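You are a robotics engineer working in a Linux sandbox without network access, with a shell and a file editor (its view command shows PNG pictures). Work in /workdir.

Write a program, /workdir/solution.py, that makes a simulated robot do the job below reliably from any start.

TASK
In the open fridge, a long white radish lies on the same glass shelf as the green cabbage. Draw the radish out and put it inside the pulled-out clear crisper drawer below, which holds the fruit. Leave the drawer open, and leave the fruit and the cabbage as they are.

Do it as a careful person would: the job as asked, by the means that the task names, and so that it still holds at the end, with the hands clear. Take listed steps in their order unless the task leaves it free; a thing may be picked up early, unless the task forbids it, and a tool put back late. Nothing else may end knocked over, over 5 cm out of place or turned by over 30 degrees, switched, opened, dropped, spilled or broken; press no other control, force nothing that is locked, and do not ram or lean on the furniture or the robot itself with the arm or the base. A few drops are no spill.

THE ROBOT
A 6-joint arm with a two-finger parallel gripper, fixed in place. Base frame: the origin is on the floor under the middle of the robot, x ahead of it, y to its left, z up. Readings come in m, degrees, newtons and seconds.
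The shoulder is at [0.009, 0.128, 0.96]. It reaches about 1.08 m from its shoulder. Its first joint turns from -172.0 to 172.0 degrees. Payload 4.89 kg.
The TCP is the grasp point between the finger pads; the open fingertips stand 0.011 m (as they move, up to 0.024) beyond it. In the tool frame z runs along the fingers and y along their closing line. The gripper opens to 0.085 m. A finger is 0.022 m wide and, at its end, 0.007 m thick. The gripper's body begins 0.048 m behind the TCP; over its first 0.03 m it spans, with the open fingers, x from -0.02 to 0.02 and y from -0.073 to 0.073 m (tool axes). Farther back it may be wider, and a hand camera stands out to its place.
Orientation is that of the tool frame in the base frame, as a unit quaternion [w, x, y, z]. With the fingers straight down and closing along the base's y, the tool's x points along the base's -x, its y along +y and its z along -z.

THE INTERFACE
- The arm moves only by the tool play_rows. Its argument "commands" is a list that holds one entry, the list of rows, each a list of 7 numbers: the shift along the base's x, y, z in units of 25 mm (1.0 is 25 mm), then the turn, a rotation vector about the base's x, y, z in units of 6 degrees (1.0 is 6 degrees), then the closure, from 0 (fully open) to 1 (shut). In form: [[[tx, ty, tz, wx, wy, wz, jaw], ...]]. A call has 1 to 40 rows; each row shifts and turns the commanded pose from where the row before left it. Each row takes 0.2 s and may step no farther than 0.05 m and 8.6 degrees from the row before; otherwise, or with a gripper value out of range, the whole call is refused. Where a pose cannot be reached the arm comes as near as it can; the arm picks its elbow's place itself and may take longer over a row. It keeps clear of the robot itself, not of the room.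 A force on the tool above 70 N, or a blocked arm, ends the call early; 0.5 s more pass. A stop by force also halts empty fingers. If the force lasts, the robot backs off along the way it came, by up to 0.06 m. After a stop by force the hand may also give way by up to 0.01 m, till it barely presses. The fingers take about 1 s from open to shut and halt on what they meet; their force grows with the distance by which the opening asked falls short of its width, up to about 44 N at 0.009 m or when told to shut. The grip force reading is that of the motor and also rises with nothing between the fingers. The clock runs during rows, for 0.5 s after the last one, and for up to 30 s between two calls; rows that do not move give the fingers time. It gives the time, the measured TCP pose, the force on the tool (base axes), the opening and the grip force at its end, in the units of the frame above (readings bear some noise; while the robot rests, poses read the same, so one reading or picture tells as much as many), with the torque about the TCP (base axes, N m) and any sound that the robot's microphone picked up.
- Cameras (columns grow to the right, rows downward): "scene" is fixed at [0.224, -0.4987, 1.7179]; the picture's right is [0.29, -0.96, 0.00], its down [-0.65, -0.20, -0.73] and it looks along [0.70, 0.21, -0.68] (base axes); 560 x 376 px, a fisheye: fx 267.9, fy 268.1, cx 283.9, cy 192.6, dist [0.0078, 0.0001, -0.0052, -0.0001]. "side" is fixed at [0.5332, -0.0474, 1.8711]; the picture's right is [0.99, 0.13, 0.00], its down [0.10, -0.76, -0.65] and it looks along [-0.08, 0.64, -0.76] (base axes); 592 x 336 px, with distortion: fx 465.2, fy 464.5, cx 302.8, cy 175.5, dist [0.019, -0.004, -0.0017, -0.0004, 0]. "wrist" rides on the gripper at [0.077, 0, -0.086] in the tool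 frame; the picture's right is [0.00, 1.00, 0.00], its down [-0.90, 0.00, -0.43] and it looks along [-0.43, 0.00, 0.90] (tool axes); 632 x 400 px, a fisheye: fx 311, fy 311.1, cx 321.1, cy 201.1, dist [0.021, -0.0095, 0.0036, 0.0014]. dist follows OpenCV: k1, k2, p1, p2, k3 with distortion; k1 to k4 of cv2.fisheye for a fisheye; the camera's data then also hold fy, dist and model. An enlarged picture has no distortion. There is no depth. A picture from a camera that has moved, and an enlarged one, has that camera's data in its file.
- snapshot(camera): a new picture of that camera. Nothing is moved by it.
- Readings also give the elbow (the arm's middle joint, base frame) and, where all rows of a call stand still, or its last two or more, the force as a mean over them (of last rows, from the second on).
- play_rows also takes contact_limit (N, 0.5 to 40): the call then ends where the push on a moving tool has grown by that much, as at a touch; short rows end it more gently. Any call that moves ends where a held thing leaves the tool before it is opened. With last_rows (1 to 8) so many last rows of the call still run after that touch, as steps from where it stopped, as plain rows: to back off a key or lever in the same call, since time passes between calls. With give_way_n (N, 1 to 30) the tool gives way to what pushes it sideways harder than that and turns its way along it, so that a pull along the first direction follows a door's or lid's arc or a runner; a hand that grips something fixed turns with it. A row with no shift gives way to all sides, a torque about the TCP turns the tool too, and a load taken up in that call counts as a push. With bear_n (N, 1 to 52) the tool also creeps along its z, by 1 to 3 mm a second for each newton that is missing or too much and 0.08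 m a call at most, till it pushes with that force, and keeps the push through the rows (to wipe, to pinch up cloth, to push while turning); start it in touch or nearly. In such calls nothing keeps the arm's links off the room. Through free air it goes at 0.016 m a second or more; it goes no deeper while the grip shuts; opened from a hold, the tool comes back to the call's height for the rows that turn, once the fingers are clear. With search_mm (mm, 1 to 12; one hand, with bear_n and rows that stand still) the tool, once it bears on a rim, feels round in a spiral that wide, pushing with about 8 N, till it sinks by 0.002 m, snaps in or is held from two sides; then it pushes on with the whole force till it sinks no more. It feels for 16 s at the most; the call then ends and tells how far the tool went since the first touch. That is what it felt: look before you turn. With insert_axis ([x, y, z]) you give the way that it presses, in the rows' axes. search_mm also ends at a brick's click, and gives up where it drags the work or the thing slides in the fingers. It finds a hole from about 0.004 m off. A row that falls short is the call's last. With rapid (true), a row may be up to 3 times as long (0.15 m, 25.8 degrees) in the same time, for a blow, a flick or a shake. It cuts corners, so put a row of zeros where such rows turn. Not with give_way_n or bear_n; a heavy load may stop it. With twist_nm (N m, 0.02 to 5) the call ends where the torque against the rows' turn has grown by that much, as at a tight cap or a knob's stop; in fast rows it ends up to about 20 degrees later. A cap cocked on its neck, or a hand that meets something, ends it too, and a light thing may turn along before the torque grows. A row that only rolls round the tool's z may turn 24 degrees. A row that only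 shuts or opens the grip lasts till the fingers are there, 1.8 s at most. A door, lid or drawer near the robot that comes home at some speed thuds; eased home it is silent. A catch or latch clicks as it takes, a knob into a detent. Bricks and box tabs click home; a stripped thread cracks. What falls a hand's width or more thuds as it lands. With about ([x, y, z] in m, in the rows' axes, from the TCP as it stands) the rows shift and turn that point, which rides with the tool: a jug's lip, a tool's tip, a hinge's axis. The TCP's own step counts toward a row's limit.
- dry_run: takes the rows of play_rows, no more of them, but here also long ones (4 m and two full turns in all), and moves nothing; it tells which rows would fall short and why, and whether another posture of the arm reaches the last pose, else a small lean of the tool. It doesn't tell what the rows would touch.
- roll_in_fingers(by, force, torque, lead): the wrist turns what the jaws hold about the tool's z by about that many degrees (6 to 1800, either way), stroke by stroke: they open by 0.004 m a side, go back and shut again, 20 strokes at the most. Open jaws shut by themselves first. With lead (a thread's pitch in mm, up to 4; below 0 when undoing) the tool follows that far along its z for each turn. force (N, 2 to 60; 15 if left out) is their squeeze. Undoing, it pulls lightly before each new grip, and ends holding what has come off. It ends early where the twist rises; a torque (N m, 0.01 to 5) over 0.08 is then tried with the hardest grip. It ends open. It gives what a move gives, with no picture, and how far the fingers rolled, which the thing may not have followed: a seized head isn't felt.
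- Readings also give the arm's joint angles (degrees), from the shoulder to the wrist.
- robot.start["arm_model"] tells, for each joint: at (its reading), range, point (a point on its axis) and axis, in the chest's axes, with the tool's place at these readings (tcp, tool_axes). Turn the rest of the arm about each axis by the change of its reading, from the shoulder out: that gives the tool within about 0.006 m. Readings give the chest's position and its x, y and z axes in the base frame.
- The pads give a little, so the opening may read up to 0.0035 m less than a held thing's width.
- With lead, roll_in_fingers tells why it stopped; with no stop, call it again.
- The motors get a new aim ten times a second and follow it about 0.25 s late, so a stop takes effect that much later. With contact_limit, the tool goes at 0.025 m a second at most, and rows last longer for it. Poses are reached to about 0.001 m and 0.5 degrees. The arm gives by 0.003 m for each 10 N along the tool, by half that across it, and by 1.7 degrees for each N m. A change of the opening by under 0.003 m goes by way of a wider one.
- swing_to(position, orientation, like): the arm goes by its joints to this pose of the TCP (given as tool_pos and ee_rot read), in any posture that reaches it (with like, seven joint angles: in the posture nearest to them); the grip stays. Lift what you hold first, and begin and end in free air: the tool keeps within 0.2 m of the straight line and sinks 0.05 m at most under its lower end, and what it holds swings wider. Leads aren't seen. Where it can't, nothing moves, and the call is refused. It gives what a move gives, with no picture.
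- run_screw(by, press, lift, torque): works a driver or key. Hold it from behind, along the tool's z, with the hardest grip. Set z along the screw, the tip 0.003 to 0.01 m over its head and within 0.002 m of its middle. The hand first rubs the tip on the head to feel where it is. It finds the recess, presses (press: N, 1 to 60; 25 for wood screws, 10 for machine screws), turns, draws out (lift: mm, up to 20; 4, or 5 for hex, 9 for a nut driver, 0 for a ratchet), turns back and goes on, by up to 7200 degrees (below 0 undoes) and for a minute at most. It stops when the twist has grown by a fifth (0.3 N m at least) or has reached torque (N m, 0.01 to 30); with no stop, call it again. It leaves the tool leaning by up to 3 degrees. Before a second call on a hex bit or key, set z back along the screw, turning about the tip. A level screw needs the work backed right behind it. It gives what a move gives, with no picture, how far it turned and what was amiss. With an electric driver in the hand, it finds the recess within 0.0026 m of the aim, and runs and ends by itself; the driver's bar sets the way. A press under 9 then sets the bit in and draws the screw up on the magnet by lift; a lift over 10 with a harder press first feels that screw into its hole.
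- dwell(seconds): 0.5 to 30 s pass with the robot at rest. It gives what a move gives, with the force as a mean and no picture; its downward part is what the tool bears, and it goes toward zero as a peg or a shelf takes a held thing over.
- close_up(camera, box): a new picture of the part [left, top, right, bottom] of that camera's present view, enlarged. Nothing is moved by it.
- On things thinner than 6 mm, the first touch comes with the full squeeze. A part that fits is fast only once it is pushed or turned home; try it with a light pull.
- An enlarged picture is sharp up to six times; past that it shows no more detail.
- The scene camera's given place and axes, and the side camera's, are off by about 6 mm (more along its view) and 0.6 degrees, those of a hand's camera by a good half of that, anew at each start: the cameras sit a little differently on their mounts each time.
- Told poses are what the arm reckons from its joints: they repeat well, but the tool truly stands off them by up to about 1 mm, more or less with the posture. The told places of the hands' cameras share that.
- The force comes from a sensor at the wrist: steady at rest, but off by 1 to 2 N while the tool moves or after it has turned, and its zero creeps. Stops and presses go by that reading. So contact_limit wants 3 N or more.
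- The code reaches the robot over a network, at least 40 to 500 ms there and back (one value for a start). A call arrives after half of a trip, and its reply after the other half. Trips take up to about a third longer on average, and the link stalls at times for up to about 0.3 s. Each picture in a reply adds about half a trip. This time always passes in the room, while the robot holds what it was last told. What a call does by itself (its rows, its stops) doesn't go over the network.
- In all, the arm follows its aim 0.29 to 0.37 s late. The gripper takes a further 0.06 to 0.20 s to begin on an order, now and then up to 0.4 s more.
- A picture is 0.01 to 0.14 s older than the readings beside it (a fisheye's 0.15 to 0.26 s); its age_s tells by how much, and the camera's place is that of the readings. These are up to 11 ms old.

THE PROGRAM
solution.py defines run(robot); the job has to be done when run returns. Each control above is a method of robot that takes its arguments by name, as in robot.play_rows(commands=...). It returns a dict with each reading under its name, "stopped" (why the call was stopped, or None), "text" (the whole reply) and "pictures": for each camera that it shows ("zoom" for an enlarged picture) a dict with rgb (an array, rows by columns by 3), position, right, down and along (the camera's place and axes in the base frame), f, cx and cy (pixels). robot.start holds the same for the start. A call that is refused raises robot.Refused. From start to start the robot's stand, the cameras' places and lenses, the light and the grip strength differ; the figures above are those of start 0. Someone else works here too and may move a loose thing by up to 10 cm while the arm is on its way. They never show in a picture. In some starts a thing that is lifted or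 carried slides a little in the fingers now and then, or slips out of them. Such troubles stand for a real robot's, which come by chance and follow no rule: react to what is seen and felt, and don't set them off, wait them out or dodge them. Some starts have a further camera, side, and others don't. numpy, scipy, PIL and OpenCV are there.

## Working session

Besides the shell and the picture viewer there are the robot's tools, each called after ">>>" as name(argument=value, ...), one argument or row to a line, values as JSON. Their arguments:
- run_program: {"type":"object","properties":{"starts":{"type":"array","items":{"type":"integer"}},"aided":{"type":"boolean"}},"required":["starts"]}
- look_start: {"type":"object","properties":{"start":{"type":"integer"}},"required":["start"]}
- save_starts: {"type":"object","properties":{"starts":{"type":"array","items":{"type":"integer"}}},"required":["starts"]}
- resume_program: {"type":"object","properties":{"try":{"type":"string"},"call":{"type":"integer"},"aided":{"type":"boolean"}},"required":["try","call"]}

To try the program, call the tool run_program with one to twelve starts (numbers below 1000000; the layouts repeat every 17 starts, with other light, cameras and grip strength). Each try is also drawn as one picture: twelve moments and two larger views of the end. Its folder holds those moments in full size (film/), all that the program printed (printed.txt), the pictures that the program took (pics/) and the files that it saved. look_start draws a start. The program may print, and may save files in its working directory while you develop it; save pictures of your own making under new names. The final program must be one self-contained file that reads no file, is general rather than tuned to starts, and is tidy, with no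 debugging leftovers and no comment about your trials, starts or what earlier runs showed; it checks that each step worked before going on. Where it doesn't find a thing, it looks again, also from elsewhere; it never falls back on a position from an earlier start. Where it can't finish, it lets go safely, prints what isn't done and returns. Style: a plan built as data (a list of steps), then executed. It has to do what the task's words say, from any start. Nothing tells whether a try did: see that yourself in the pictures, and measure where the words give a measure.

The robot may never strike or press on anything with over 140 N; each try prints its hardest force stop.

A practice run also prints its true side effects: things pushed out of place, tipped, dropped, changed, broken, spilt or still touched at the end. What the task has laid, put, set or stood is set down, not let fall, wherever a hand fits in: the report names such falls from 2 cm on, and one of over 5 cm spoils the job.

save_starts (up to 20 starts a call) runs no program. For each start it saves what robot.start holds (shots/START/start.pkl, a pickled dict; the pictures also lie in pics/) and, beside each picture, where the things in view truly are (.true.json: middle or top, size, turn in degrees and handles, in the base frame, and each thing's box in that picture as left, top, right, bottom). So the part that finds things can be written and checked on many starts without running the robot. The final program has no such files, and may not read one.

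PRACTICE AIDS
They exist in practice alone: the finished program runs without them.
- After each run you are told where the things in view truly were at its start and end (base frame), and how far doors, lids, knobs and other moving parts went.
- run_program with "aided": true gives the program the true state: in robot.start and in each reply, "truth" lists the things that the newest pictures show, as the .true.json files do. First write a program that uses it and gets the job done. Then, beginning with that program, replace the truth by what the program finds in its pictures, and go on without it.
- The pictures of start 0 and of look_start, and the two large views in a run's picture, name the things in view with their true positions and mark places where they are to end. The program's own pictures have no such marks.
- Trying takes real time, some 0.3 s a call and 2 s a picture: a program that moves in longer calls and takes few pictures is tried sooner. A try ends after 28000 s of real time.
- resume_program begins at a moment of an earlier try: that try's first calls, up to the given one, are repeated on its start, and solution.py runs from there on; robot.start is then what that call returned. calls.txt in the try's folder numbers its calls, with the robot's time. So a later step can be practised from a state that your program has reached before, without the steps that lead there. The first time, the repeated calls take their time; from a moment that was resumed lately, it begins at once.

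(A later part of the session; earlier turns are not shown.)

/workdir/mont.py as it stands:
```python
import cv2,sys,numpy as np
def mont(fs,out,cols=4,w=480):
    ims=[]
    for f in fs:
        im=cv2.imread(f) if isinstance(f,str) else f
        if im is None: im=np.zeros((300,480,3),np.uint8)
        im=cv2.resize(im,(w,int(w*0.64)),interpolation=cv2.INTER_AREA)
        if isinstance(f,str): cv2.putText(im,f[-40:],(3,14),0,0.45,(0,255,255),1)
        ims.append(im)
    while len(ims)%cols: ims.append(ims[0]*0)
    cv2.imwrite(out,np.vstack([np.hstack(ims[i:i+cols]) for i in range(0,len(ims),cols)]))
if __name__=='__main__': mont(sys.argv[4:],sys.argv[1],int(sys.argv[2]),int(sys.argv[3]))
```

```bash
cd /workdir && cat src/6_job.py
```

```text
# ---------------------------------------------------------------- the job

SHELF_LOOKS = [Pose(np.array(place), hand_axes(pitch, heading)) for place, pitch, heading in (
    ((-0.04, -0.21, 0.16), 75, 0), ((0.05, -0.125, 0.15), 68, 0), ((-0.07, -0.125, 0.125), 60, -25))]
DRAWER_LOOKS = [Pose(np.array(place), hand_axes(pitch, heading)) for place, pitch, heading in (
    ((0.06, -0.13, 0.125), 90, 0), ((-0.04, -0.16, 0.125), 88, 0))]

REST_MARGIN = 0.022     # how far behind the shelf's edge the radish's middle stays when it is let go
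LEVEL = 8               # the slope up to which a radish counts as lying flat


class Job:
    """What is known so far, and the choice of paths that keep clear of it."""

    def __init__(self, robot):
        self.arm = Arm(robot)
        self.views = [View(robot.start["pictures"]["wrist"], self.arm.measured(), self.arm.opening)]
        self.fridge = None
        self.cabbage = self.fruit = NO_BALLS
        self.radish = self.picked_at = None
        self.empty_load = 0.0
        self.set_down = False

    @property
    def others(self):
        return np.vstack([self.cabbage, self.fruit])

    def gaps(self, poses, held=None):
        """The least gaps of the arm and the open hand at these poses, with or without held balls."""
        body = hand_balls(FULL_OPENING)
        if held is not None:
            body = np.vstack([body, held])
        balls = np.vstack([moved(body, pose) for pose in poses]
                          + [arm_balls(pose, self.arm.shoulder) for pose in poses[::-2]])
        return np.r_[box_gaps(balls), ball_gaps(balls, self.others)]

    def radish_gap(self, poses, body):
        if self.radish is None:
            return 1.0
        return ball_gaps(np.vstack([moved(body, pose) for pose in poses]), self.radish.balls()).min()

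    def held_balls(self):
        return moved(self.radish.balls(), self.arm.hand.inverse())

    def choose(self, options, least):
        """The path of the best option that is in reach and keeps at least this gap, or None."""
        roomy = sorted((option for option in options if option.gaps.min() >= least), key=lambda o: -o.merit)
        return next((option.path for option in roomy[:40] if self.arm.reaches(option.path)), None)

    def travel(self, goal):
        """Take the empty hand to a pose, straight or by way of the free space over the drawer."""
        def gaps(poses):
            return np.r_[self.gaps(poses), self.radish_gap(poses, hand_balls(FULL_OPENING))]

        def above(pose, depth):
            return Pose(np.array([pose.place[0], min(pose.place[1], depth), max(pose.place[2], 0.125)]), pose.axes)

        hand = self.arm.hand
        paths = [[goal]] + [[above(hand, out), above(goal, back), goal] for out, back in product((0.3, -0.12), repeat=2)]
        paths += [[above(hand, -0.12), SHELF_LOOKS[0], above(goal, -0.12), goal]]
        options = [Option(path, gaps(poses_along(hand, path)), 0.004 * len(path)) for path in paths]
        path = self.choose(options, min(0.008, gaps([hand]).min() - 0.002, gaps([goal]).min() - 0.002))
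        if path is None:
            raise Setback("there is no clear way for the hand")
        self.arm.move(path, BRISK)

    def look_from(self, poses):
        views = []
        for pose in poses:
            self.travel(pose)
            views.append(self.arm.look())
        return views

    def approaches(self, grasp, cost=0.0):
        """Ways in to a grasp from a stand-off, along the fingers or flatter."""
        body = hand_balls(FULL_OPENING)
        behind_fingers = body[body[:, 2] < -0.075]
        for flatter in (0, 15, 30):
            back = turn(grasp.axes[:, 1], -flatter) @ grasp.axes[:, 2]
            poses = [grasp.shifted(-distance * back) for distance in np.linspace(0.08 + flatter / 1500, 0, 7)]
            gaps = np.r_[self.gaps(poses), self.radish_gap(poses, behind_fingers) + 0.006]
            yield Option([poses[0], grasp], gaps, cost + flatter / 20000)

    def grasps(self, offsets, pitches, cost_of):
        """Ways to take the radish between the pads, at these distances before its middle."""
        for way, offset, pitch in product((1, -1), offsets, pitches):
            behind, place, ahead = self.radish.spine(way * (np.array([-0.06, 0, 0.06]) - offset))
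            grasp = Pose(place, hand_axes(pitch, heading_of(ahead - behind)))
            if self.gaps([grasp]).min() > 0:
                yield from self.approaches(grasp, cost_of(offset, pitch))

    def middle_grasp(self):
        """A way to a grip at which the radish hangs level, or None."""
        pitches = (57, 59, 61, 64, 70, 80, 90)
        return self.choose(self.grasps((0, 0.005, 0.01), pitches, lambda offset, _: 0.4 * offset), 0.006)

    def take(self, path):
        """Go to a stand-off, make sure that the radish is still there, move in and close on it."""
        stand_off, grasp = path
        self.travel(stand_off)
        seen = confirm_radish(self.arm.look(), self.radish, self.others)
        if seen is None:
            raise Setback("the radish is no longer where it was seen")
        offset = self.radish.pose.inner(grasp.place)[0]
        grasp, self.radish = grasp.shifted(seen.spine(offset) - self.radish.spine(offset)), seen
        self.empty_load = self.arm.load
        self.arm.move([grasp], GENTLE, touch=5)
        if np.linalg.norm(self.arm.hand.place - grasp.place) > 0.005:
            raise Setback("the hand met something on its way to the radish")
        if confirm_radish(self.arm.look(), seen, self.others) is None:
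            raise Setback("the radish is not between the fingers")
        self.arm.grip(1)
        if not self.arm.holding:
            raise Setback("the fingers closed on nothing")
        self.picked_at, self.set_down = self.arm.hand, False

    def bring(self, path, pace, touch=None):
        """Move with the radish in the hand; tells whether it touched something."""
        before = self.arm.hand
        try:
            return self.arm.move(path, pace, touch)
        finally:
            self.radish = self.radish.carried(before, self.arm.hand)

    def still_seated(self):
        """Look how the radish sits in the hand; tells whether that is as it was."""
        view, expected = self.arm.look(), self.radish
        if not self.arm.holding:
            raise Setback("the radish slipped out of the fingers")
        self.radish = find_held_radish(view, expected, self.others) or expected
        slide = np.linalg.norm(self.radish.balls() - expected.balls(), axis=1).max()
        if slide > 0.02:
            print(f"The radish slid in the fingers and now slopes by {self.radish.slope:.0f} degrees.")
        return slide <= 0.02


def on_shelf(radish):
    return radish.slope < 2 * LEVEL and radish.middle[1] > 0 and radish.middle[2] > 0


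def in_drawer(radish):
    x, y, z, radius = radish.balls().T
    return bool(np.all((abs(x) < DRAWER_SIDE) & (DRAWER_FRONT < y) & (y < DRAWER_BACK) & (z + radius < DRAWER_RIM)))


def height_over_floor(radish):
    balls = radish.balls()
    return (balls[:, 2] - balls[:, 3]).min() - DRAWER_FLOOR


def levelling(hand, radish):
    """The hand's arc that lays a sloping radish flat about its low end, and the radish after it.

    The hand turns along until it points straight down; for the rest the radish swings in the pads.
    """
    hinge, ends = hand.axes[:, 1], radish.balls()[[0, -1], :3]
    forward = unit(np.cross(hinge, UP))
    low, high = ends[np.argsort(ends[:, 2])]
    rise = np.degrees(np.arctan2((high - low)[2], (high - low) @ forward))
    rise = rise if rise < 110 else rise - 180
    pitch = np.degrees(np.arctan2(-hand.axes[2, 2], hand.axes[:, 2] @ forward))
    follow = np.clip(rise, 0, max(90 - pitch, 0))
    rest = RADISH_RADIUS - (low[2] - DRAWER_FLOOR - height_over_floor(radish))

    def swung(pose, share):
        swing = turn(hinge, share * rise)
        return Pose(low + swing @ (pose.place - low) + share ** 3 * rest * UP, swing @ pose.axes)

    arc = [Pose(swung(hand, share).place, turn(hinge, share * follow) @ hand.axes)
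           for share in np.linspace(0, 1, 2 + int(abs(rise) / 10))[1:]]
    return arc, replace(radish, pose=swung(radish.pose, 1))


def landings(job):
    """Hand poses at which the radish touches the drawer's floor with room to lie: the best each way round."""
    hand = job.arm.hand
    arc, flat = levelling(hand, job.radish)
    lying = Pose(flat.middle, turn(UP, heading_of(np.cross(hand.axes[:, 1], UP))))
    held_now, held_flat = job.held_balls(), moved(flat.balls(), arc[-1].inverse())
    for across in (-90, 90):
        options = []
        for x, y, skew in product((0, -0.035, 0.035, -0.07, 0.07), np.arange(-0.145, -0.05, 0.015), (0, -20, 20)):
            spot = Pose(np.array([x, y, DRAWER_FLOOR + RADISH_RADIUS]), turn(UP, across + skew))
            landing, laid = (spot.then(lying.inverse().then(pose)) for pose in (hand, arc[-1]))
            gaps = np.minimum(job.gaps([landing.shifted(h * UP) for h in np.arange(0.02, 0.15, 0.025)], held_now),
                              job.gaps([laid.shifted(0.02 * UP)], held_flat))
            options.append(Option([landing], gaps, 0.05 * abs(x) + abs(skew) / 5000))
        yield max(options, key=lambda option: option.merit)


def carry_options(job):
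    """Ways to swing the radish out from where it is to a place over a landing."""
    hand, held = job.arm.hand, job.held_balls()
    least_rise = max(0.0, 0.012 - height_over_floor(job.radish))
    for landing in landings(job):
        goal = landing.path[0]
        way = (goal.place - hand.place) * (1, 1, 0)
        spin = heading_of(np.cross(goal.axes[:, 1], UP)) - heading_of(np.cross(hand.axes[:, 1], UP))
        for rise, aside in product((0, 0.08, 0.2), (0, -0.02, 0.02, -0.05, 0.05)):
            path = [Pose(hand.place + drawn * way + bowed * aside * RIGHT + (least_rise + rise) * UP,
                         turn(UP, turned * spin) @ hand.axes)
                    for drawn, turned, bowed in ((0, 0, 0.5), (0.4, 0.15, 0.8), (0.95, 0.55, 1), (1, 1, 0))]
            gaps = np.r_[job.gaps(poses_along(path[0], path), held), landing.gaps]
            yield Option(path, gaps, landing.cost + 0.1 * (rise + abs(aside)) + abs(spin) / 20000)


# ---------------------------------------------------------------- the steps

def spot_fridge(job):
    """Find the fruit drawer from where the arm starts, turning the hand to look around if need be."""
    arm, start = job.arm, job.arm.hand
    outward = unit((start.place - arm.shoulder) * (1, 1, 0))
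    for tilt, spin in ((0, 0), (12, 0), (0, 45), (0, -45)):
        if tilt or spin:
            axes = turn(np.cross(outward, UP), tilt) @ turn(UP, spin) @ start.axes
            arm.move([Pose(start.place, axes)], STEADY, touch=12)
            job.views.append(arm.look())
        job.fridge = find_fruit_row([view.put_in(ORIGIN) for view in job.views], arm.base)
        if job.fridge is not None:
            arm.frame = frame_of(job.fridge)
            return
    raise Setback("the fruit drawer is not in sight")


def face_fridge(job):
    """Swing round the arm's base to the gap between the doors and look in."""
    arm, start = job.arm, job.arm.hand
    reach = (start.place - arm.shoulder) * (1, 1, 0)
    heading = heading_of(SHELF_LOOKS[0].place - arm.shoulder)
    swing, spin = wrapped(heading - heading_of(reach)), turn_between(start.axes, hand_axes(90, heading))
    path = [Pose(start.place - reach + turn(UP, share * swing) @ reach, turn(spin, share * np.linalg.norm(spin)) @ start.axes)
            for share in np.linspace(0, 1, 7)[1:]]
    ahead = arm.shoulder + turn(UP, heading) @ (0, 0.46, 0)
    path.append(Pose(np.r_[ahead[:2], 0.23], hand_axes(62, heading)))
    if arm.move(path, BRISK, touch=20):
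        arm.move([start], STEADY, touch=20)
        raise Setback("the hand met something in front of the fridge")
    job.views.append(arm.look())
    found = find_fridge(job.views, job.fridge)
    if found is None:
        raise Setback("the fridge's shelves and sides do not show")
    job.fridge, arm.mount = found
    arm.frame = frame_of(job.fridge)


def measure_fridge(job):
    """Look at the shelf and into the drawer from several sides and fit the fridge to all of it."""
    arm = job.arm
    job.views += job.look_from(SHELF_LOOKS[:1] + DRAWER_LOOKS[::-1] + SHELF_LOOKS[1:])
    found = fit_fridge(job.views, job.fridge)
    if found is None:
        raise Setback("the fridge's edges do not agree between the pictures")
    job.fridge, arm.mount = found
    arm.frame, arm.white = frame_of(job.fridge), job.views[-1].white
    job.views = [view.put_in(arm.frame, arm.mount) for view in job.views[-5:]]


def find_produce(job):
    """Find the fruit, the cabbage and the radish, in new pictures unless fresh ones are at hand."""
    views = job.views or job.look_from(SHELF_LOOKS[:1] + DRAWER_LOOKS[::-1] + SHELF_LOOKS[1:])
    job.views = []
    job.cabbage, job.fruit = find_cabbage(views), find_fruit(views[1:3])
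    radish = find_radish(views, job.others, job.radish)
    if radish is None or not len(job.cabbage) or not len(job.fruit):
        raise Setback("the radish, the cabbage or the fruit does not show clearly")
    job.radish = radish


def draw_forward(job):
    """Where the shelf above bars a grip at its middle, slide the radish to the edge by its near end."""
    if not on_shelf(job.radish) or job.middle_grasp():
        return
    grasps = job.grasps((0.062, 0.075, 0.09), range(38, 63, 4), lambda offset, pitch: 0.2 * offset + abs(pitch - 54) / 2000)
    path = job.choose(grasps, 0.004)
    if path is None:
        raise Setback("the hand does not fit round the radish's near end")
    job.take(path)

    hand, middle = job.arm.hand, job.radish.middle
    heading = heading_of(hand.axes[:, 2])
    held = moved(job.radish.balls() + (0, 0, 0.02, 0), hand.inverse())
    options = []
    for aside in np.arange(-0.09, 0.091, 0.015):
        spot = Pose(np.array([middle[0] + aside, REST_MARGIN, middle[2] + 0.003]), turn(UP, np.clip(heading, -6, 6) - heading))
        goal = spot.then(hand.shifted(-middle))
        path = [hand.shifted((0.65 * aside, 0, 0.003)), goal]
        regrip = Pose(spot.place, hand_axes(55))
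        options.append(Option(path, np.r_[job.gaps(poses_along(path[0], path), held), job.gaps([regrip])], 0.05 * abs(aside)))
    path = job.choose(options, 0.002)
    if path is None or job.bring(path, GENTLE, touch=15):
        raise Setback("the radish does not slide freely to the shelf's edge")
    let_go(job)
    seen = confirm_radish(job.arm.look(), job.radish, job.others)
    if seen is None:
        raise Setback("the radish did not stay at the shelf's edge")
    job.radish = seen


def pick_up(job):
    """Grip the radish at its middle, or as near to that as a fallen one allows, and lift it a little."""
    shelved = on_shelf(job.radish)
    path = job.middle_grasp()
    if path is None and not shelved:
        offsets = np.arange(-0.09, 0.091, 0.015)
        path = job.choose(job.grasps(offsets, range(40, 101, 10), lambda offset, _: 0.3 * abs(offset)), 0.003)
    if path is None:
        raise Setback("the hand does not fit round the radish")
    job.take(path)
    job.bring([job.arm.hand.shifted((0, -0.01 * shelved, 0.013))], GENTLE)
    if job.still_seated() and job.arm.load - job.empty_load < 2:
        raise Setback("the hand does not bear the radish's weight")


def carry_over_drawer(job):
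    """Swing the radish out over a free part of the drawer, planning anew whenever it has slid."""
    for _ in range(5):
        path = job.choose(carry_options(job), 0.0)
        if path is None:
            raise Setback("there is no clear way to a free part of the drawer")
        if all(not job.bring([pose], STEADY) and job.still_seated() for pose in path):
            return
    raise Setback("the radish keeps sliding in the fingers")


def lower(job):
    """Go down until the drawer's floor is felt."""
    while height_over_floor(job.radish) > 0.035:
        drop = min(0.05, height_over_floor(job.radish) - 0.025)
        touched = job.bring([job.arm.hand.shifted(-drop * UP)], GENTLE, touch=7)
        if job.still_seated() and touched and height_over_floor(job.radish) > 0.035:
            raise Setback("something is in the way under the radish")
    if height_over_floor(job.radish) > 0.004 and not job.bring([job.arm.hand.shifted(-0.06 * UP)], CREEPING, touch=6):
        raise Setback("the drawer's floor was not felt")


def lay_flat(job):
    """Where only one end has landed, lower the other round it until the floor bears the whole radish."""
    for _ in range(5):
        job.still_seated()
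        if job.radish.slope < LEVEL and height_over_floor(job.radish) < 0.008:
            job.set_down = True
            return
        arc, _ = levelling(job.arm.hand, job.radish)
        job.bring(arc + [arc[-1].shifted(-0.02 * UP)], CREEPING, touch=7)
    raise Setback("the radish does not come to lie flat")


def let_go(job):
    """Open the hand and draw it back from the radish."""
    arm = job.arm
    arm.grip(0)
    if arm.opening < FULL_OPENING - 0.005:
        arm.grip(0)
    if job.radish_gap([arm.hand], hand_balls(FULL_OPENING)) < 0.02:
        ways_out = (option._replace(path=option.path[:1]) for option in job.approaches(arm.hand))
        path = job.choose(ways_out, -1.0)
        if path is None or arm.move(path, GENTLE, touch=10):
            raise Setback("the hand does not come clear of the radish")


def check_drawer(job):
    """See from above that the radish lies inside the drawer, and end with the hand well clear."""
    views = job.look_from(DRAWER_LOOKS + SHELF_LOOKS[:1])
    job.fruit = find_fruit(views[:2])
    radish = find_radish(views, job.others, job.radish)
    if radish is None or not in_drawer(radish):
        raise Setback("the radish is not seen lying inside the drawer")
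    job.radish = radish


def make_safe(job):
    """After a setback, rest whatever is held on its shelf or in the drawer, and free the hand."""
    def put_back(job):
        job.bring([job.picked_at.shifted((0, -0.008, 0.01)), job.picked_at], GENTLE, touch=10)

    over_shelf = job.arm.holding and job.radish.middle[2] > 0 and job.radish.balls()[:, 1].max() > -RADISH_RADIUS
    for action in ([put_back] if over_shelf else [lower, lay_flat]) + [let_go]:
        try:
            if job.arm.holding or action is let_go:
                action(job)
        except (Setback, job.arm.robot.Refused) as trouble:
            print(f"While letting go: {trouble}.")


class Step(NamedTuple):
    name: str
    action: Callable
    retry_from: Callable


PLAN = [
    Step("spot the fridge", spot_fridge, retry_from=spot_fridge),
    Step("face the fridge", face_fridge, retry_from=spot_fridge),
    Step("measure the fridge", measure_fridge, retry_from=face_fridge),
    Step("find the radish, the cabbage and the fruit", find_produce, retry_from=find_produce),
    Step("draw the radish to the shelf's edge", draw_forward, retry_from=find_produce),
    Step("pick the radish up", pick_up, retry_from=find_produce),
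    Step("carry it over the drawer", carry_over_drawer, retry_from=find_produce),
    Step("lower it into the drawer", lower, retry_from=find_produce),
    Step("lay it flat", lay_flat, retry_from=find_produce),
    Step("let go of it", let_go, retry_from=find_produce),
    Step("check the drawer", check_drawer, retry_from=find_produce),
]
MOST_SETBACKS = 6


def run(robot):
    job, actions = Job(robot), [step.action for step in PLAN]
    number = setbacks = 0
    while number < len(PLAN):
        step = PLAN[number]
        try:
            step.action(job)
            number += 1
        except (Setback, robot.Refused) as trouble:
            print(f"Could not {step.name}: {trouble}.")
            make_safe(job)
            setbacks += 1
            if setbacks > MOST_SETBACKS:
                print("Not done: " + "; ".join(step.name for step in PLAN[number:]) + ".")
                return
            number = actions.index(step.retry_from)
    print("Done: the radish lies in the open crisper drawer.")
```

```bash
cd /workdir && cat src/2_vision.py src/3_produce.py
```

```text
# ---------------------------------------------------------------- pictures

class View:
    """A wrist picture as log brightness, redness and yellowness, with the camera that took it."""

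    def __init__(self, picture, hand, opening, white=None):
        self.picture, self.opening, self.told_hand = picture, opening, hand
        axes = np.column_stack([picture[name] for name in ("right", "down", "along")])
        self.told_camera = Pose(np.asarray(picture["position"], float), axes)
        self.focal = np.array([picture["f"], picture.get("fy", picture["f"])])
        self.centre = np.array([picture["cx"], picture["cy"]])
        self.angles = np.linspace(0, 1.4, 400)
        self.spread = self.lens(self.angles)

        smooth = cv2.GaussianBlur(np.asarray(picture["rgb"], np.float32), (0, 0), 1.0)
        red, self.light, blue = np.moveaxis(np.log(smooth + 6), -1, 0)
        red, yellow = red - self.light, self.light - blue
        lit = self.light > np.median(self.light) - 0.45
        self.white = white or (np.median(red[lit]), np.median(yellow[lit]))
        self.red, self.yellow = red - self.white[0], yellow - self.white[1]
        self.black = smooth.max(axis=-1) < 4
        self.size = np.array(self.light.shape[::-1])
        self.put_in(ORIGIN)

    def put_in(self, frame, mount=ORIGIN):
        """Work in this frame from now on, with the camera off its told place by mount."""
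        self.hand = frame.inverse().then(self.told_hand)
        self.camera = frame.inverse().then(self.told_camera).then(mount)
        return self

    def lens(self, angles):
        terms = list(self.picture.get("dist", []))
        if self.picture.get("model") == "fisheye":
            plain = angles
        else:
            plain, terms = np.tan(angles), terms[:2] + terms[4:5]
        bent = plain * (1 + sum(k * plain ** (2 * n + 2) for n, k in enumerate(terms)))
        return np.maximum.accumulate(bent)

    def pixels(self, points):
        local = self.camera.inner(points)
        aside = np.hypot(local[..., 0], local[..., 1]) + 1e-9
        spread = np.interp(np.arctan2(aside, local[..., 2]), self.angles, self.spread)
        return self.centre + self.focal * local[..., :2] * (spread / aside)[..., None]

    def rays(self, pixels):
        flat = (pixels - self.centre) / self.focal
        angles = np.interp(np.linalg.norm(flat, axis=-1), self.spread, self.angles)[..., None]
        return np.concatenate([unit(flat) * np.sin(angles), np.cos(angles)], -1) @ self.camera.axes.T

    def shows(self, pixels, border=2):
        return np.all((pixels >= border) & (pixels <= self.size - 1 - border), axis=-1)

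    def read(self, channel, pixels):
        nearest = np.clip(np.rint(pixels), 0, self.size - 1).astype(int)
        return channel[nearest[..., 1], nearest[..., 0]]

    def misses(self, rays, balls):
        """By how much each ray passes outside the nearest ball (below 0: through it)."""
        offsets = balls[:, :3] - self.camera.place
        ahead = np.maximum(rays @ offsets.T, 0)
        aside = np.sqrt(np.maximum((offsets ** 2).sum(1) - ahead ** 2, 1e-12))
        return (aside - balls[:, 3]).min(axis=-1, initial=1.0)

    def grid(self, step):
        columns, rows = (np.arange(step // 2, size, step) for size in self.size)
        return np.stack(np.meshgrid(columns, rows), -1)

    def covered_by(self, balls, margin):
        misses = self.misses(self.rays(self.grid(4)), balls)
        return cv2.resize(misses, tuple(map(int, self.size))) < margin

    def hand_mask(self):
        near = hand_balls(self.opening)
        near = near[(near[:, 2] > -0.09) & (near[:, 0] < 0.03)]
        return self.covered_by(moved(near, self.hand), 0.005)


def grown(mask, by):
    return cv2.dilate(mask.astype(np.uint8), np.ones((2 * by + 1, 2 * by + 1), np.uint8)) > 0


def smoothed(mask, width=5):
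    return cv2.medianBlur(mask.astype(np.uint8), width) > 0


# ---------------------------------------------------------------- finding the fridge

class Edge(NamedTuple):
    """A straight line to look for: a bright strip, or a step that is bright on one side."""
    start: tuple
    end: tuple
    bright_side: Optional[tuple] = None


FRIDGE_EDGES = [
    Edge((-0.235, 0.002, -0.003), (0.235, 0.002, -0.003)),
    Edge((-0.235, -0.026, 0.205), (0.235, -0.026, 0.205)),
    Edge((-0.235, -0.025, 0.333), (0.235, -0.025, 0.333)),
    Edge((-0.277, -0.185, -0.16), (-0.277, -0.185, 0.3), (1, 1, 0)),
    Edge((0.277, -0.185, -0.16), (0.277, -0.185, 0.3), (-1, 1, 0)),
    Edge((-0.24, -0.185, -0.197), (0.24, -0.185, -0.197), (0, 1, 1)),
]
FINGER_EDGES = [edge for s in (-1, 1) for edge in (
    Edge((-0.008, s * 0.0428, 0.0116), (0.009, s * 0.0428, 0.0116), (0, -s, 0)),
    Edge((0.011, s * 0.0425, 0.0075), (0.011, s * 0.045, 0.0075), (1, 0, 1)),
    Edge((-0.0123, s * 0.0433, -0.02), (-0.0123, s * 0.0433, 0.007), (-1, -s, 0)))]


def frame_of(guess):
    """A guess at the fridge is its origin's x, y and z and its heading, in the base frame."""
    return Pose(np.array(guess[:3]), turn(UP, guess[3]))


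def placed(guesses, points):
    """Points of the fridge in the base frame, for many guesses at once."""
    angles = np.radians(guesses[:, 3:4])
    x, y, z = np.asarray(points).T
    return guesses[:, None, :3] + np.stack([np.cos(angles) * x - np.sin(angles) * y,
                                            np.sin(angles) * x + np.cos(angles) * y,
                                            np.zeros_like(angles) + z], -1)


def fruit_row_score(view, guesses):
    """How well a red band as wide as a fruit lies along the drawer's front, up to 1."""
    def redness(points):
        pixels = view.pixels(points)
        return np.where(view.shows(pixels), np.clip(view.read(view.red, pixels) / 0.22, -0.2, 1), 0.3)

    row = np.array([(x, DRAWER_FRONT + 0.8 * FRUIT_RADIUS, DRAWER_FLOOR + FRUIT_RADIUS)
                    for x in DRAWER_SIDE * np.r_[-1.02, np.linspace(-0.82, 0.82, 14), 1.02]])
    row = placed(guesses, row)
    ends, row = row[:, [0, -1]], row[:, 1:-1]
    aside = FRUIT_RADIUS * unit(np.cross(row - view.camera.place, row[:, -1:] - row[:, :1]))
    band = (redness(row + 0.5 * aside) + redness(row - 0.5 * aside)) / 2
    flank = np.maximum(redness(row + 1.15 * aside), redness(row - 1.15 * aside))
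    return (band - flank).mean(axis=1) - 0.15 * redness(ends).clip(0).sum(axis=1)


def edge_pixels(view, edge, count, place):
    """Pixels along an edge and their unit normals, which point to its bright side."""
    points = np.linspace(edge.start, edge.end, count)
    pixels = view.pixels(place(points))
    along = unit(view.pixels(place(points + 1e-3 * unit(points[-1] - points[0]))) - pixels)
    normals = along[..., ::-1] * (1, -1)
    if edge.bright_side:
        toward = view.pixels(place(points + 1e-3 * np.array(edge.bright_side))) - pixels
        normals = normals * np.sign((normals * toward).sum(-1, keepdims=True))
    return pixels, normals


def edge_score(view, guesses, slack):
    """How much of the fridge's edges shows within slack pixels of where each guess puts them."""
    peaks = cv2.dilate(view.light, np.ones((slack, slack), np.uint8))
    scores = []
    for edge in FRIDGE_EDGES:
        pixels, normals = edge_pixels(view, edge, 12, lambda points: placed(guesses, points))
        near, behind, far = (view.read(view.light, pixels + k * (slack + 2) * normals) for k in (1, -1, 2.5))
        if edge.bright_side:
            contrast = (np.minimum(near, far) - behind) / 0.6
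        else:
            contrast = (view.read(peaks, pixels) - np.maximum(near, behind) - 0.03) / 0.15
        scores.append((contrast.clip(0, 1) * view.shows(pixels)).mean(axis=1))
    return np.mean(scores, axis=0)


def best_guess(score, guesses, spread, rounds=7):
    """Random search: keep the best guesses and scatter ever less around them."""
    random = np.random.default_rng(0)
    for n in range(rounds):
        kept = guesses[np.argsort(-score(guesses))[:40]]
        scatter = random.normal(size=(1200, 4)) * spread * 0.65 ** n
        guesses = np.vstack([kept, np.repeat(kept, 30, axis=0) + scatter])
    scores = score(guesses)
    return guesses[scores.argmax()], scores.max()


def find_fruit_row(views, shoulder):
    """A rough guess at the fridge, anywhere in reach and open toward the arm, or None."""
    bearing, distance, height, skew = np.random.default_rng(0).uniform(
        (-180, 0.55, 0.0, -30), (180, 1.0, 0.35, 30), (30000, 4)).T
    guesses = np.column_stack([shoulder[0] - distance * np.sin(np.radians(bearing)),
                               shoulder[1] + distance * np.cos(np.radians(bearing)),
                               shoulder[2] + height, bearing + skew])
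    guess, score = best_guess(lambda g: np.max([fruit_row_score(view, g) for view in views], axis=0),
                              guesses, (0.025, 0.025, 0.03, 4))
    return guess if score > 0.4 else None


def match_edges(view, edges, place, slack, usable=None):
    """Where the edges show near their places: points, pixels, normals and the edges' numbers."""
    steps = np.arange(-slack - 6, slack + 6.1, 0.5)
    matches = []
    for number, edge in enumerate(edges):
        count = 30 if usable is not None else 8
        pixels, normals = edge_pixels(view, edge, count, place)
        probes = pixels[:, None] + steps[:, None] * normals[:, None]
        light = map_coordinates(view.light, [probes[..., 1], probes[..., 0]], order=1, mode="nearest")
        if edge.bright_side:
            dark, bright, beyond = np.exp([light[:, 9:-15], light[:, 15:-9], light[:, 21:-3]])
            contrast, least = (bright - dark) / np.maximum(bright, beyond), 0.18
        else:
            middle = (light[:, 9:-15] + light[:, 12:-12] + light[:, 15:-9]) / 3
            before, after = light[:, :-24], light[:, 24:]
            contrast, least = middle - (before + after) / 2 - 0.4 * abs(before - after), 0.06
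        best = contrast.argmax(axis=1)
        found = pixels + steps[12 + best, None] * normals
        good = (contrast.max(axis=1) > least) & (abs(steps[12 + best]) < slack) & view.shows(found, 8)
        if usable is not None:
            good &= view.read(usable, found)
        points = np.linspace(edge.start, edge.end, count)
        matches.append((points[good], found[good], normals[good], np.full(good.sum(), number)))
    return [np.concatenate(part) for part in zip(*matches)]


def mount_of(values):
    return Pose(np.array(values[:3]), Rotation.from_rotvec(values[3:], degrees=True).as_matrix())


def fit_fridge(views, guess, sides=2):
    """Fit the fridge's frame and the camera's seat on the hand to the fridge's and fingers' edges.

    Gives the refined guess and the mount, or None where the edges do not bear the guess out.
    """
    usable = [~grown(view.put_in(ORIGIN).hand_mask() | view.black
                     | smoothed(np.hypot(view.red, view.yellow) > 0.22, 9), 5) for view in views]
    values, scale = np.r_[guess, np.zeros(6)], np.array([0.003] * 3 + [0.3] * 3)

    def errors(values, matches):
        frame, mount = frame_of(values[:4]), mount_of(values[4:])
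        return [((view.put_in(frame, mount).pixels(view.hand.outer(points) if on_hand else points)
                  - found) * normals).sum(-1) for view, on_hand, points, found, normals, _ in matches]

    for slack in (12, 7, 4):
        matches = []
        for view, mask in zip(views, usable):
            view.put_in(frame_of(values[:4]), mount_of(values[4:]))
            matches.append((view, False, *match_edges(view, FRIDGE_EDGES, ORIGIN.outer, slack, mask)))
            matches.append((view, True, *match_edges(view, FINGER_EDGES, view.hand.outer, 2 * slack - 4)))
        values = least_squares(lambda v: np.concatenate(errors(v, matches) + [v[4:] / scale]), values,
                               loss="cauchy", f_scale=slack / 4, x_scale=np.r_[scale[:4], scale]).x

    close = [match[-1][abs(error) < 2] for match, error in zip(matches, errors(values, matches)) if not match[1]]
    shelf, _, _, left, right, _ = np.bincount(np.concatenate(close), minlength=len(FRIDGE_EDGES))
    seen = shelf >= 8 and sum(count >= 8 for count in (left, right)) >= sides
    return (values[:4], mount_of(values[4:])) if seen else None


def find_fridge(views, rough):
    """Search around a rough guess for the cabinet's and the shelves' edges, then fit them."""
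    def score(guesses):
        return sum(0.4 * fruit_row_score(view, guesses) + edge_score(view, guesses, 5) for view in views)

    for view in views:
        view.put_in(ORIGIN)
    guesses = rough + np.random.default_rng(0).normal(size=(8000, 4)) * (0.04, 0.04, 0.05, 3)
    return fit_fridge(views, best_guess(score, guesses, (0.012, 0.012, 0.015, 1.5))[0], sides=1)


# ---------------------------------------------------------------- finding the produce

NO_BALLS = np.zeros((0, 4))


def radish_colour(view):
    return (view.yellow > 0.155) & (view.red > 0.09 * view.yellow) & (view.red < 0.8 * view.yellow)


def cabbage_colour(view):
    return (view.yellow > 0.24) & (view.red < 0.09 * view.yellow + 0.5 * (view.yellow - 0.4).clip(0))


def fruit_colour(view):
    return view.red > 0.28


class Outline:
    """Where a colour shows in a view, leaving out what the hand or other things may hide."""

    def __init__(self, view, colour, others=NO_BALLS):
        self.view = view
        hidden = view.hand_mask() | grown(view.black, 4) | view.covered_by(others, 0.005)
        coloured = smoothed(colour(view), 7)
        self.inside, self.outside = coloured & ~hidden, ~coloured & ~hidden
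        rim = self.inside & grown(self.outside, 1)
        self.rim = view.rays(np.argwhere(rim)[::5, ::-1])
        grid = view.grid(10)
        grid = grid[~view.read(hidden, grid)]
        self.rays, self.hits = view.rays(grid), view.read(coloured, grid)

    def holds(self, points):
        """For each point, whether it shows inside the outline and whether outside."""
        pixels = self.view.pixels(points)
        return [self.view.shows(pixels) & self.view.read(mask, pixels) for mask in (self.inside, self.outside)]

    def overlap(self, balls, nearby):
        """The pixels that the balls and the colour nearby share, and those that either takes."""
        misses = self.view.misses(self.rays, balls)
        return (self.hits & (misses < 0)).sum(), (self.hits & (misses < nearby) | (misses < 0)).sum()


def agreement(outlines, balls, nearby=0.06):
    shared, either = np.sum([outline.overlap(balls, nearby) for outline in outlines], axis=0)
    return shared / (either + 5)


def within(outlines, heights, views_needed):
    """The points of the fridge at these heights that every outline allows."""
    points = np.array(list(product(np.arange(-0.25, 0.251, 0.01), np.arange(-0.27, 0.3, 0.01), heights)))
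    inside, outside = np.sum([outline.holds(points) for outline in outlines], axis=0)
    return points[(inside >= views_needed) & (outside == 0)]


def fit_outlines(outlines, balls_of, spreads):
    """The change, within about these spreads, that makes the outlines' rays graze the balls."""
    spreads = np.array(spreads, float)
    change, free = np.zeros(len(spreads)), spreads > 0

    def errors(values, rims, noise):
        change[free] = values * spreads[free]
        balls = balls_of(change)
        misses = np.concatenate([o.view.misses(rim, balls) for o, rim in zip(outlines, rims)]) / noise
        return np.r_[0.5 * np.sign(misses) * np.sqrt(np.log1p(misses ** 2)), values]

    values = np.zeros(free.sum())
    for nearby, noise in ((0.05, 0.008), (0.012, 0.002)):
        rims = [o.rim[abs(o.view.misses(o.rim, balls_of(change))) < nearby] for o in outlines]
        values = least_squares(errors, values, args=(rims, noise), max_nfev=25).x
        change[free] = values * spreads[free]
    return change


def fit_ball(outlines, ball):
    return ball + fit_outlines(outlines, lambda change: (ball + change)[None], (0.02, 0.02, 0.003, 0.003))


def find_cabbage(views):
    """The cabbage as one ball, or no ball where it does not show."""
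    outlines = [Outline(view, cabbage_colour) for view in views]
    points = within(outlines, [CABBAGE_RADIUS], 1)
    if len(points) < 40:
        return NO_BALLS
    return fit_ball(outlines, np.r_[np.median(points, axis=0), CABBAGE_RADIUS])[None]


def find_fruit(views):
    """One ball for each fruit on the drawer's floor."""
    outlines = [Outline(view, fruit_colour) for view in views]
    points = within(outlines, [DRAWER_FLOOR + FRUIT_RADIUS], 1)
    points, fruit = points[points[:, 1] < DRAWER_BACK], NO_BALLS
    while len(points):
        near = np.linalg.norm(points[:, None] - points, axis=-1) < 0.9 * FRUIT_RADIUS
        crowd = points[near[near.sum(axis=1).argmax()]]
        if len(crowd) < 18:
            break
        fruit = np.vstack([fruit, fit_ball(outlines, np.r_[crowd.mean(axis=0), FRUIT_RADIUS])])
        points = points[np.linalg.norm(points - crowd.mean(axis=0), axis=1) > 1.1 * FRUIT_RADIUS]
    return fruit


# How far a fit may change a radish, in the order of Radish.varied: first its pose, then its shape.
SEATED = (0.002, 0.002, 0.002, 0.03, 0.02)
NUDGED = (0.005, 0.005, 0.0005, 0.003, 0.02)
SLIPPED = (0.008, 0.008, 0.008, 0.1, 0.1)
LYING = (0.03, 0.03, 0.0015, 0.015, 0.3)
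LOOSE = (0.04, 0.04, 0.04, 0.5, 0.5)
NEW_SHAPE = (0.005,) + (0.003,) * 5 + (0.008, 0.004, 0.002)
KNOWN_SHAPE = (0,) * 9


def fit_radish(outlines, radish, spreads):
    return radish.varied(fit_outlines(outlines, lambda change: radish.varied(change).balls(), spreads))


def find_radish(views, others, known=None):
    """The radish on the shelf, on the drawer's floor or leaning somewhere between, or None."""
    outlines = [Outline(view, radish_colour, others) for view in views]
    low, high = DRAWER_FLOOR + RADISH_RADIUS, RADISH_RADIUS
    best, least = None, 0.7
    for heights, freedom in (([high], LYING), ([low], LYING), (np.arange(low, high + 0.05, 0.015), LOOSE)):
        points = within(outlines, heights, 2)
        if len(points) < 30:
            continue
        along = np.linalg.eigh(np.cov(points.T))[1][:, -1]
        if known is None:
            guesses = [Radish.lying(points.mean(axis=0), along)]
        else:
            guesses = [replace(known, pose=Radish.lying(points.mean(axis=0), way * along).pose) for way in (1, -1)]
        for guess in guesses:
            radish = fit_radish(outlines, guess, freedom + (NEW_SHAPE if known is None else KNOWN_SHAPE))
            score = agreement(outlines, radish.balls()) - 0.03 * (freedom is LOOSE)
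            if score > least:
                best, least = radish, score
    return best


def confirm_radish(view, expected, others):
    """The radish at or very near its expected place, or None where it is not there."""
    outlines = [Outline(view, radish_colour, others)]
    radish = fit_radish(outlines, expected, NUDGED + KNOWN_SHAPE)
    near = np.linalg.norm(radish.middle - expected.middle) < 0.015
    return radish if near and agreement(outlines, radish.balls()) > 0.75 else None


def find_held_radish(view, expected, others):
    """How the radish now sits between the pads, in which it may slide and swing, or None."""
    hand, outlines = view.hand, [Outline(view, radish_colour, others)]

    def score(radish):
        return agreement(outlines, radish.balls())

    def slid(swing, along, down):
        axes = turn(hand.axes[:, 1], swing) @ expected.pose.axes
        across = np.cross(hand.axes[:, 1], axes[:, 0])
        return replace(expected, pose=Pose(hand.place + along * axes[:, 0] + down * across, axes))

    best = fit_radish(outlines, expected, SEATED + KNOWN_SHAPE)
    if score(best) < 0.87:
        slides = product(range(-104, 105, 8), np.arange(-0.1, 0.11, 0.02), (-0.016, -0.008, 0, 0.008, 0.016))
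        guesses = sorted((slid(*slide) for slide in slides), key=score)[-5:]
        other = max((fit_radish(outlines, guess, SLIPPED + KNOWN_SHAPE) for guess in guesses), key=score)
        if score(other) > score(best) + 0.05:
            best = other
    return best if score(best) > 0.6 else None
```

```bash
cd /workdir && cat dev/hook.py dev/lg.sh dev/sv.py dev/t_common.py; ls; ls runs 2>/dev/null | tail -20
```

```text
# ---- dev hook
import builtins, pickle, time
np.set_printoptions(suppress=True,linewidth=220)
def LOG(*a):
    with open('log.txt','a') as f: builtins.print(*a,file=f)
def print(*a): builtins.print(*a); LOG('PRINT',*a)
def _rs(r): return None if r is None else f'mid {(r.middle*1000).round(0)} head {wrapped(heading_of(r.along),180):.0f} slope {r.slope:.0f} hf {height_over_floor(r)*1000:.0f}'
def _ps(h):
    f=unit(np.cross(h.axes[:,1],UP)); return f'{(h.place*1000).round(0)} p{np.degrees(np.arctan2(-h.axes[2,2],h.axes[:,2]@f)):.0f} h{heading_of(f):.0f}'
_S={'shots':[],'K':{},'n':0}
def _track(arm,r):
    T=r.get('truth') or []; T=T['things'] if isinstance(T,dict) else T
    for t in T:
        if t['name'] in('white radish','cabbage','apple'):
            v=(np.array(t['centre']),t['yaw'],t['tilt']); o=_S['K'].get(t['name'])
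            if o is None or np.abs(o[0]-v[0]).max()>0.002 or abs(o[1]-v[1])>1 or abs(o[2]-v[2])>1:
                _S['K'][t['name']]=v
                if o is not None: LOG('        TRUE',t['name'],(arm.frame.inner(v[0])*1000).round(0),v[1:])
_play=Arm.play
def play(s,rows,**o):
    r=_play(s,rows,**o); l=s.reading
    extra=[x[:170] for x in l['text'].split('\n') if 'stopped' not in x and x.split(':')[0] not in ('t','mean force','tool_pos','ee_rot','contact_force','ft_torque','gripper_width','finger_force','joint angles','elbow','chest position','chest axes','head pan, tilt',"joints allow a turn about the tool's z of")]
    if np.abs(np.array(rows)[:,:6]).max()>0 or extra or abs(l['gripper_width']-_S.get('w',0))>0.0005:
        LOG('   t',l['t'],len(rows),_ps(s.hand),'F',(np.array(l['contact_force'])@s.frame.axes).round(1),'w',l['gripper_width'],l['finger_force'],(l['stopped'] or '')[:50],extra or '')
    _S['w']=l['gripper_width']; _track(s,l); return r
Arm.play=play
_look=Arm.look
def look(s):
    v=_look(s); _S['shots'].append(dict(pic=v.picture,hand=tuple(v.told_hand),opening=v.opening,white=s.white,frame=tuple(s.frame),mount=tuple(s.mount),step=_S.get('step'),t=s.reading['t'],others=_S['job'].others,radish=_S['job'].radish and (tuple(_S['job'].radish.pose),_S['job'].radish.length,_S['job'].radish.radii,_S['job'].radish.bend))); return v
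Arm.look=look
_choose=Job.choose
def choose(s,options,least):
    t0=time.process_time(); options=list(options); p=_choose(s,options,least); o=[o for o in options if o.path is p]
    b=o[0] if o else max(options,key=lambda o:o.merit,default=None)
    LOG('  choose',len(options),'ok' if o else 'NONE',b and (round(b.gaps.min()*1000),int(b.gaps.argmin()),round(b.merit*1000,1),[_ps(q) for q in b.path]),round(time.process_time()-t0,1)); return p
Job.choose=choose
def _wrap(name):
    f=globals()[name]
    def g(*a,**k):
        r=f(*a,**k); v=a[0] if isinstance(a[0],list) else [a[0]]
        LOG('  ',name,'#%d'%(len(_S['shots'])-1),_rs(r),r and round(agreement([Outline(x,radish_colour,_S['job'].others) for x in v],r.balls()),2)); return r
    globals()[name]=g
for _n in('find_radish','confirm_radish','find_held_radish'): _wrap(_n)
def _step(st):
    def g(job):
        _S['job']=job; _S['step']=st.name; LOG('STEP',st.name)
        if st.name in _BEFORE: _BEFORE[st.name](job)
        st.action(job)
    return g
_BEFORE={}
_W={st.action:_step(st) for st in PLAN}
PLAN=[Step(st.name,_W[st.action],_W[st.retry_from]) for st in PLAN]
_run=run
def run(robot):
    try: _run(robot)
    finally: pickle.dump(_S['shots'],open('views.pkl','wb'))
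#!/bin/bash
# usage: lg.sh start [from-pattern] [width]
sed -n "/${2:-STEP pick}/,\$p" $(ls -d runs/*_start$1 | tail -1)/log.txt | grep -v "choose 6 ok" | sed 's/np.float64//g; s/  */ /g; s/find_held_radish/held/; s/stopped in row/STOP/' | cut -c1-${3:-170}
# usage: sv.py COLS W run:i,j,k  -> m.png (expected radish red, colour mask cyan)
exec(open('dev/t_common.py').read())
ims=[]
for a in sys.argv[3:]:
    run,ks=a.split(':'); V=load(run)
    for k in map(int,ks.split(',')):
        v=V[k]; ims.append(overlay(v,[v.radish.balls() if v.radish else NO_BALLS,v.others],f'{run} #{k}',radish_colour))
mont(ims,'m.png',int(sys.argv[1]),int(sys.argv[2]))
import sys,pickle,glob,time,numpy as np,cv2
sys.path[:0]=['.','dev']
for f in sorted(glob.glob('src/*.py')): exec(compile(open(f).read(),f,'exec'))
np.set_printoptions(suppress=True,linewidth=200)
from mont import mont
def hp(pos,q): return Pose(np.array(pos),Rotation.from_quat([*q[1:],q[0]]).as_matrix())
def mkview(p,white=None): return View(p,hp(*p['tool'][:2]),p['tool'][2],white)
def true_guess(top): return np.r_[np.array(top[:2])+(0.2965-0.185)*np.array([1,1])/2**.5,1.161,-45]
def run_guess(p): return np.r_[(p['o']+p['F']@[0,0.2965,1.161]),-45]
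def start_view(s):
    from summ import truth
    d=pickle.load(open(f'shots/{s}/start.pkl','rb')); cr=[t for t in truth(s) if t['name']=='crisper'][0]
    return View(d['pictures']['wrist'],hp(d['tool_pos'],d['ee_rot']),d['gripper_width']),true_guess(cr['top']),d
def err(g,t): return np.r_[(g[:3]-t[:3])@frame_of(t).axes*1000,g[3]-t[3]].round(1)
def overlay(v,sets,label='',colour=None):
    im=np.ascontiguousarray((255*(v.picture['rgb'][...,::-1]/255)**0.7).astype('uint8'))
    for b,col in zip(sets,((0,0,255),(0,255,0),(255,0,0))):
        c,_=cv2.findContours(v.covered_by(b,0).astype('uint8'),cv2.RETR_LIST,cv2.CHAIN_APPROX_NONE); cv2.drawContours(im,c,-1,col,1)
    c,_=cv2.findContours(v.hand_mask().astype('uint8'),cv2.RETR_LIST,cv2.CHAIN_APPROX_NONE); cv2.drawContours(im,c,-1,(255,0,255),1)
    if colour:
        c,_=cv2.findContours(smoothed(colour(v),7).astype('uint8'),cv2.RETR_LIST,cv2.CHAIN_APPROX_NONE); cv2.drawContours(im,c,-1,(255,255,0),1)
    cv2.putText(im,label,(40,20),0,0.6,(0,255,255),1); return im
def rs(r): return None if r is None else f'mid {(r.middle*1000).round(1)} head {wrapped(heading_of(r.along),180):.1f} slope {r.slope:.1f} L {r.length*1000:.0f} r {(np.array(r.radii)*1000).round(0)} b {(np.array(r.bend)*1000).round(0)}'
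def load(run):
    L=[]
    for s in pickle.load(open(f'runs/{run}/views.pkl','rb')):
        v=View(s['pic'],Pose(*s['hand']),s['opening'],s['white']).put_in(Pose(*s['frame']),Pose(*s['mount'])); v.others=s['others']; v.step=s['step']
        r=s['radish']; v.radish=r and Radish(Pose(*r[0]),*r[1:]); L.append(v)
    return L
dev
m.png
m_scene.png
m_side.png
m_wrist.png
mont.py
pics
runs
shots
solution.py
src
start0
summ.py
011_start20
011_start21
011_start22
011_start23
012_start16
013_start2
013_start4
013_start5
014_start24
014_start25
014_start26
014_start27
014_start28
014_start29
014_start30
014_start31
014_start32
014_start33
014_start34
014_start54
```

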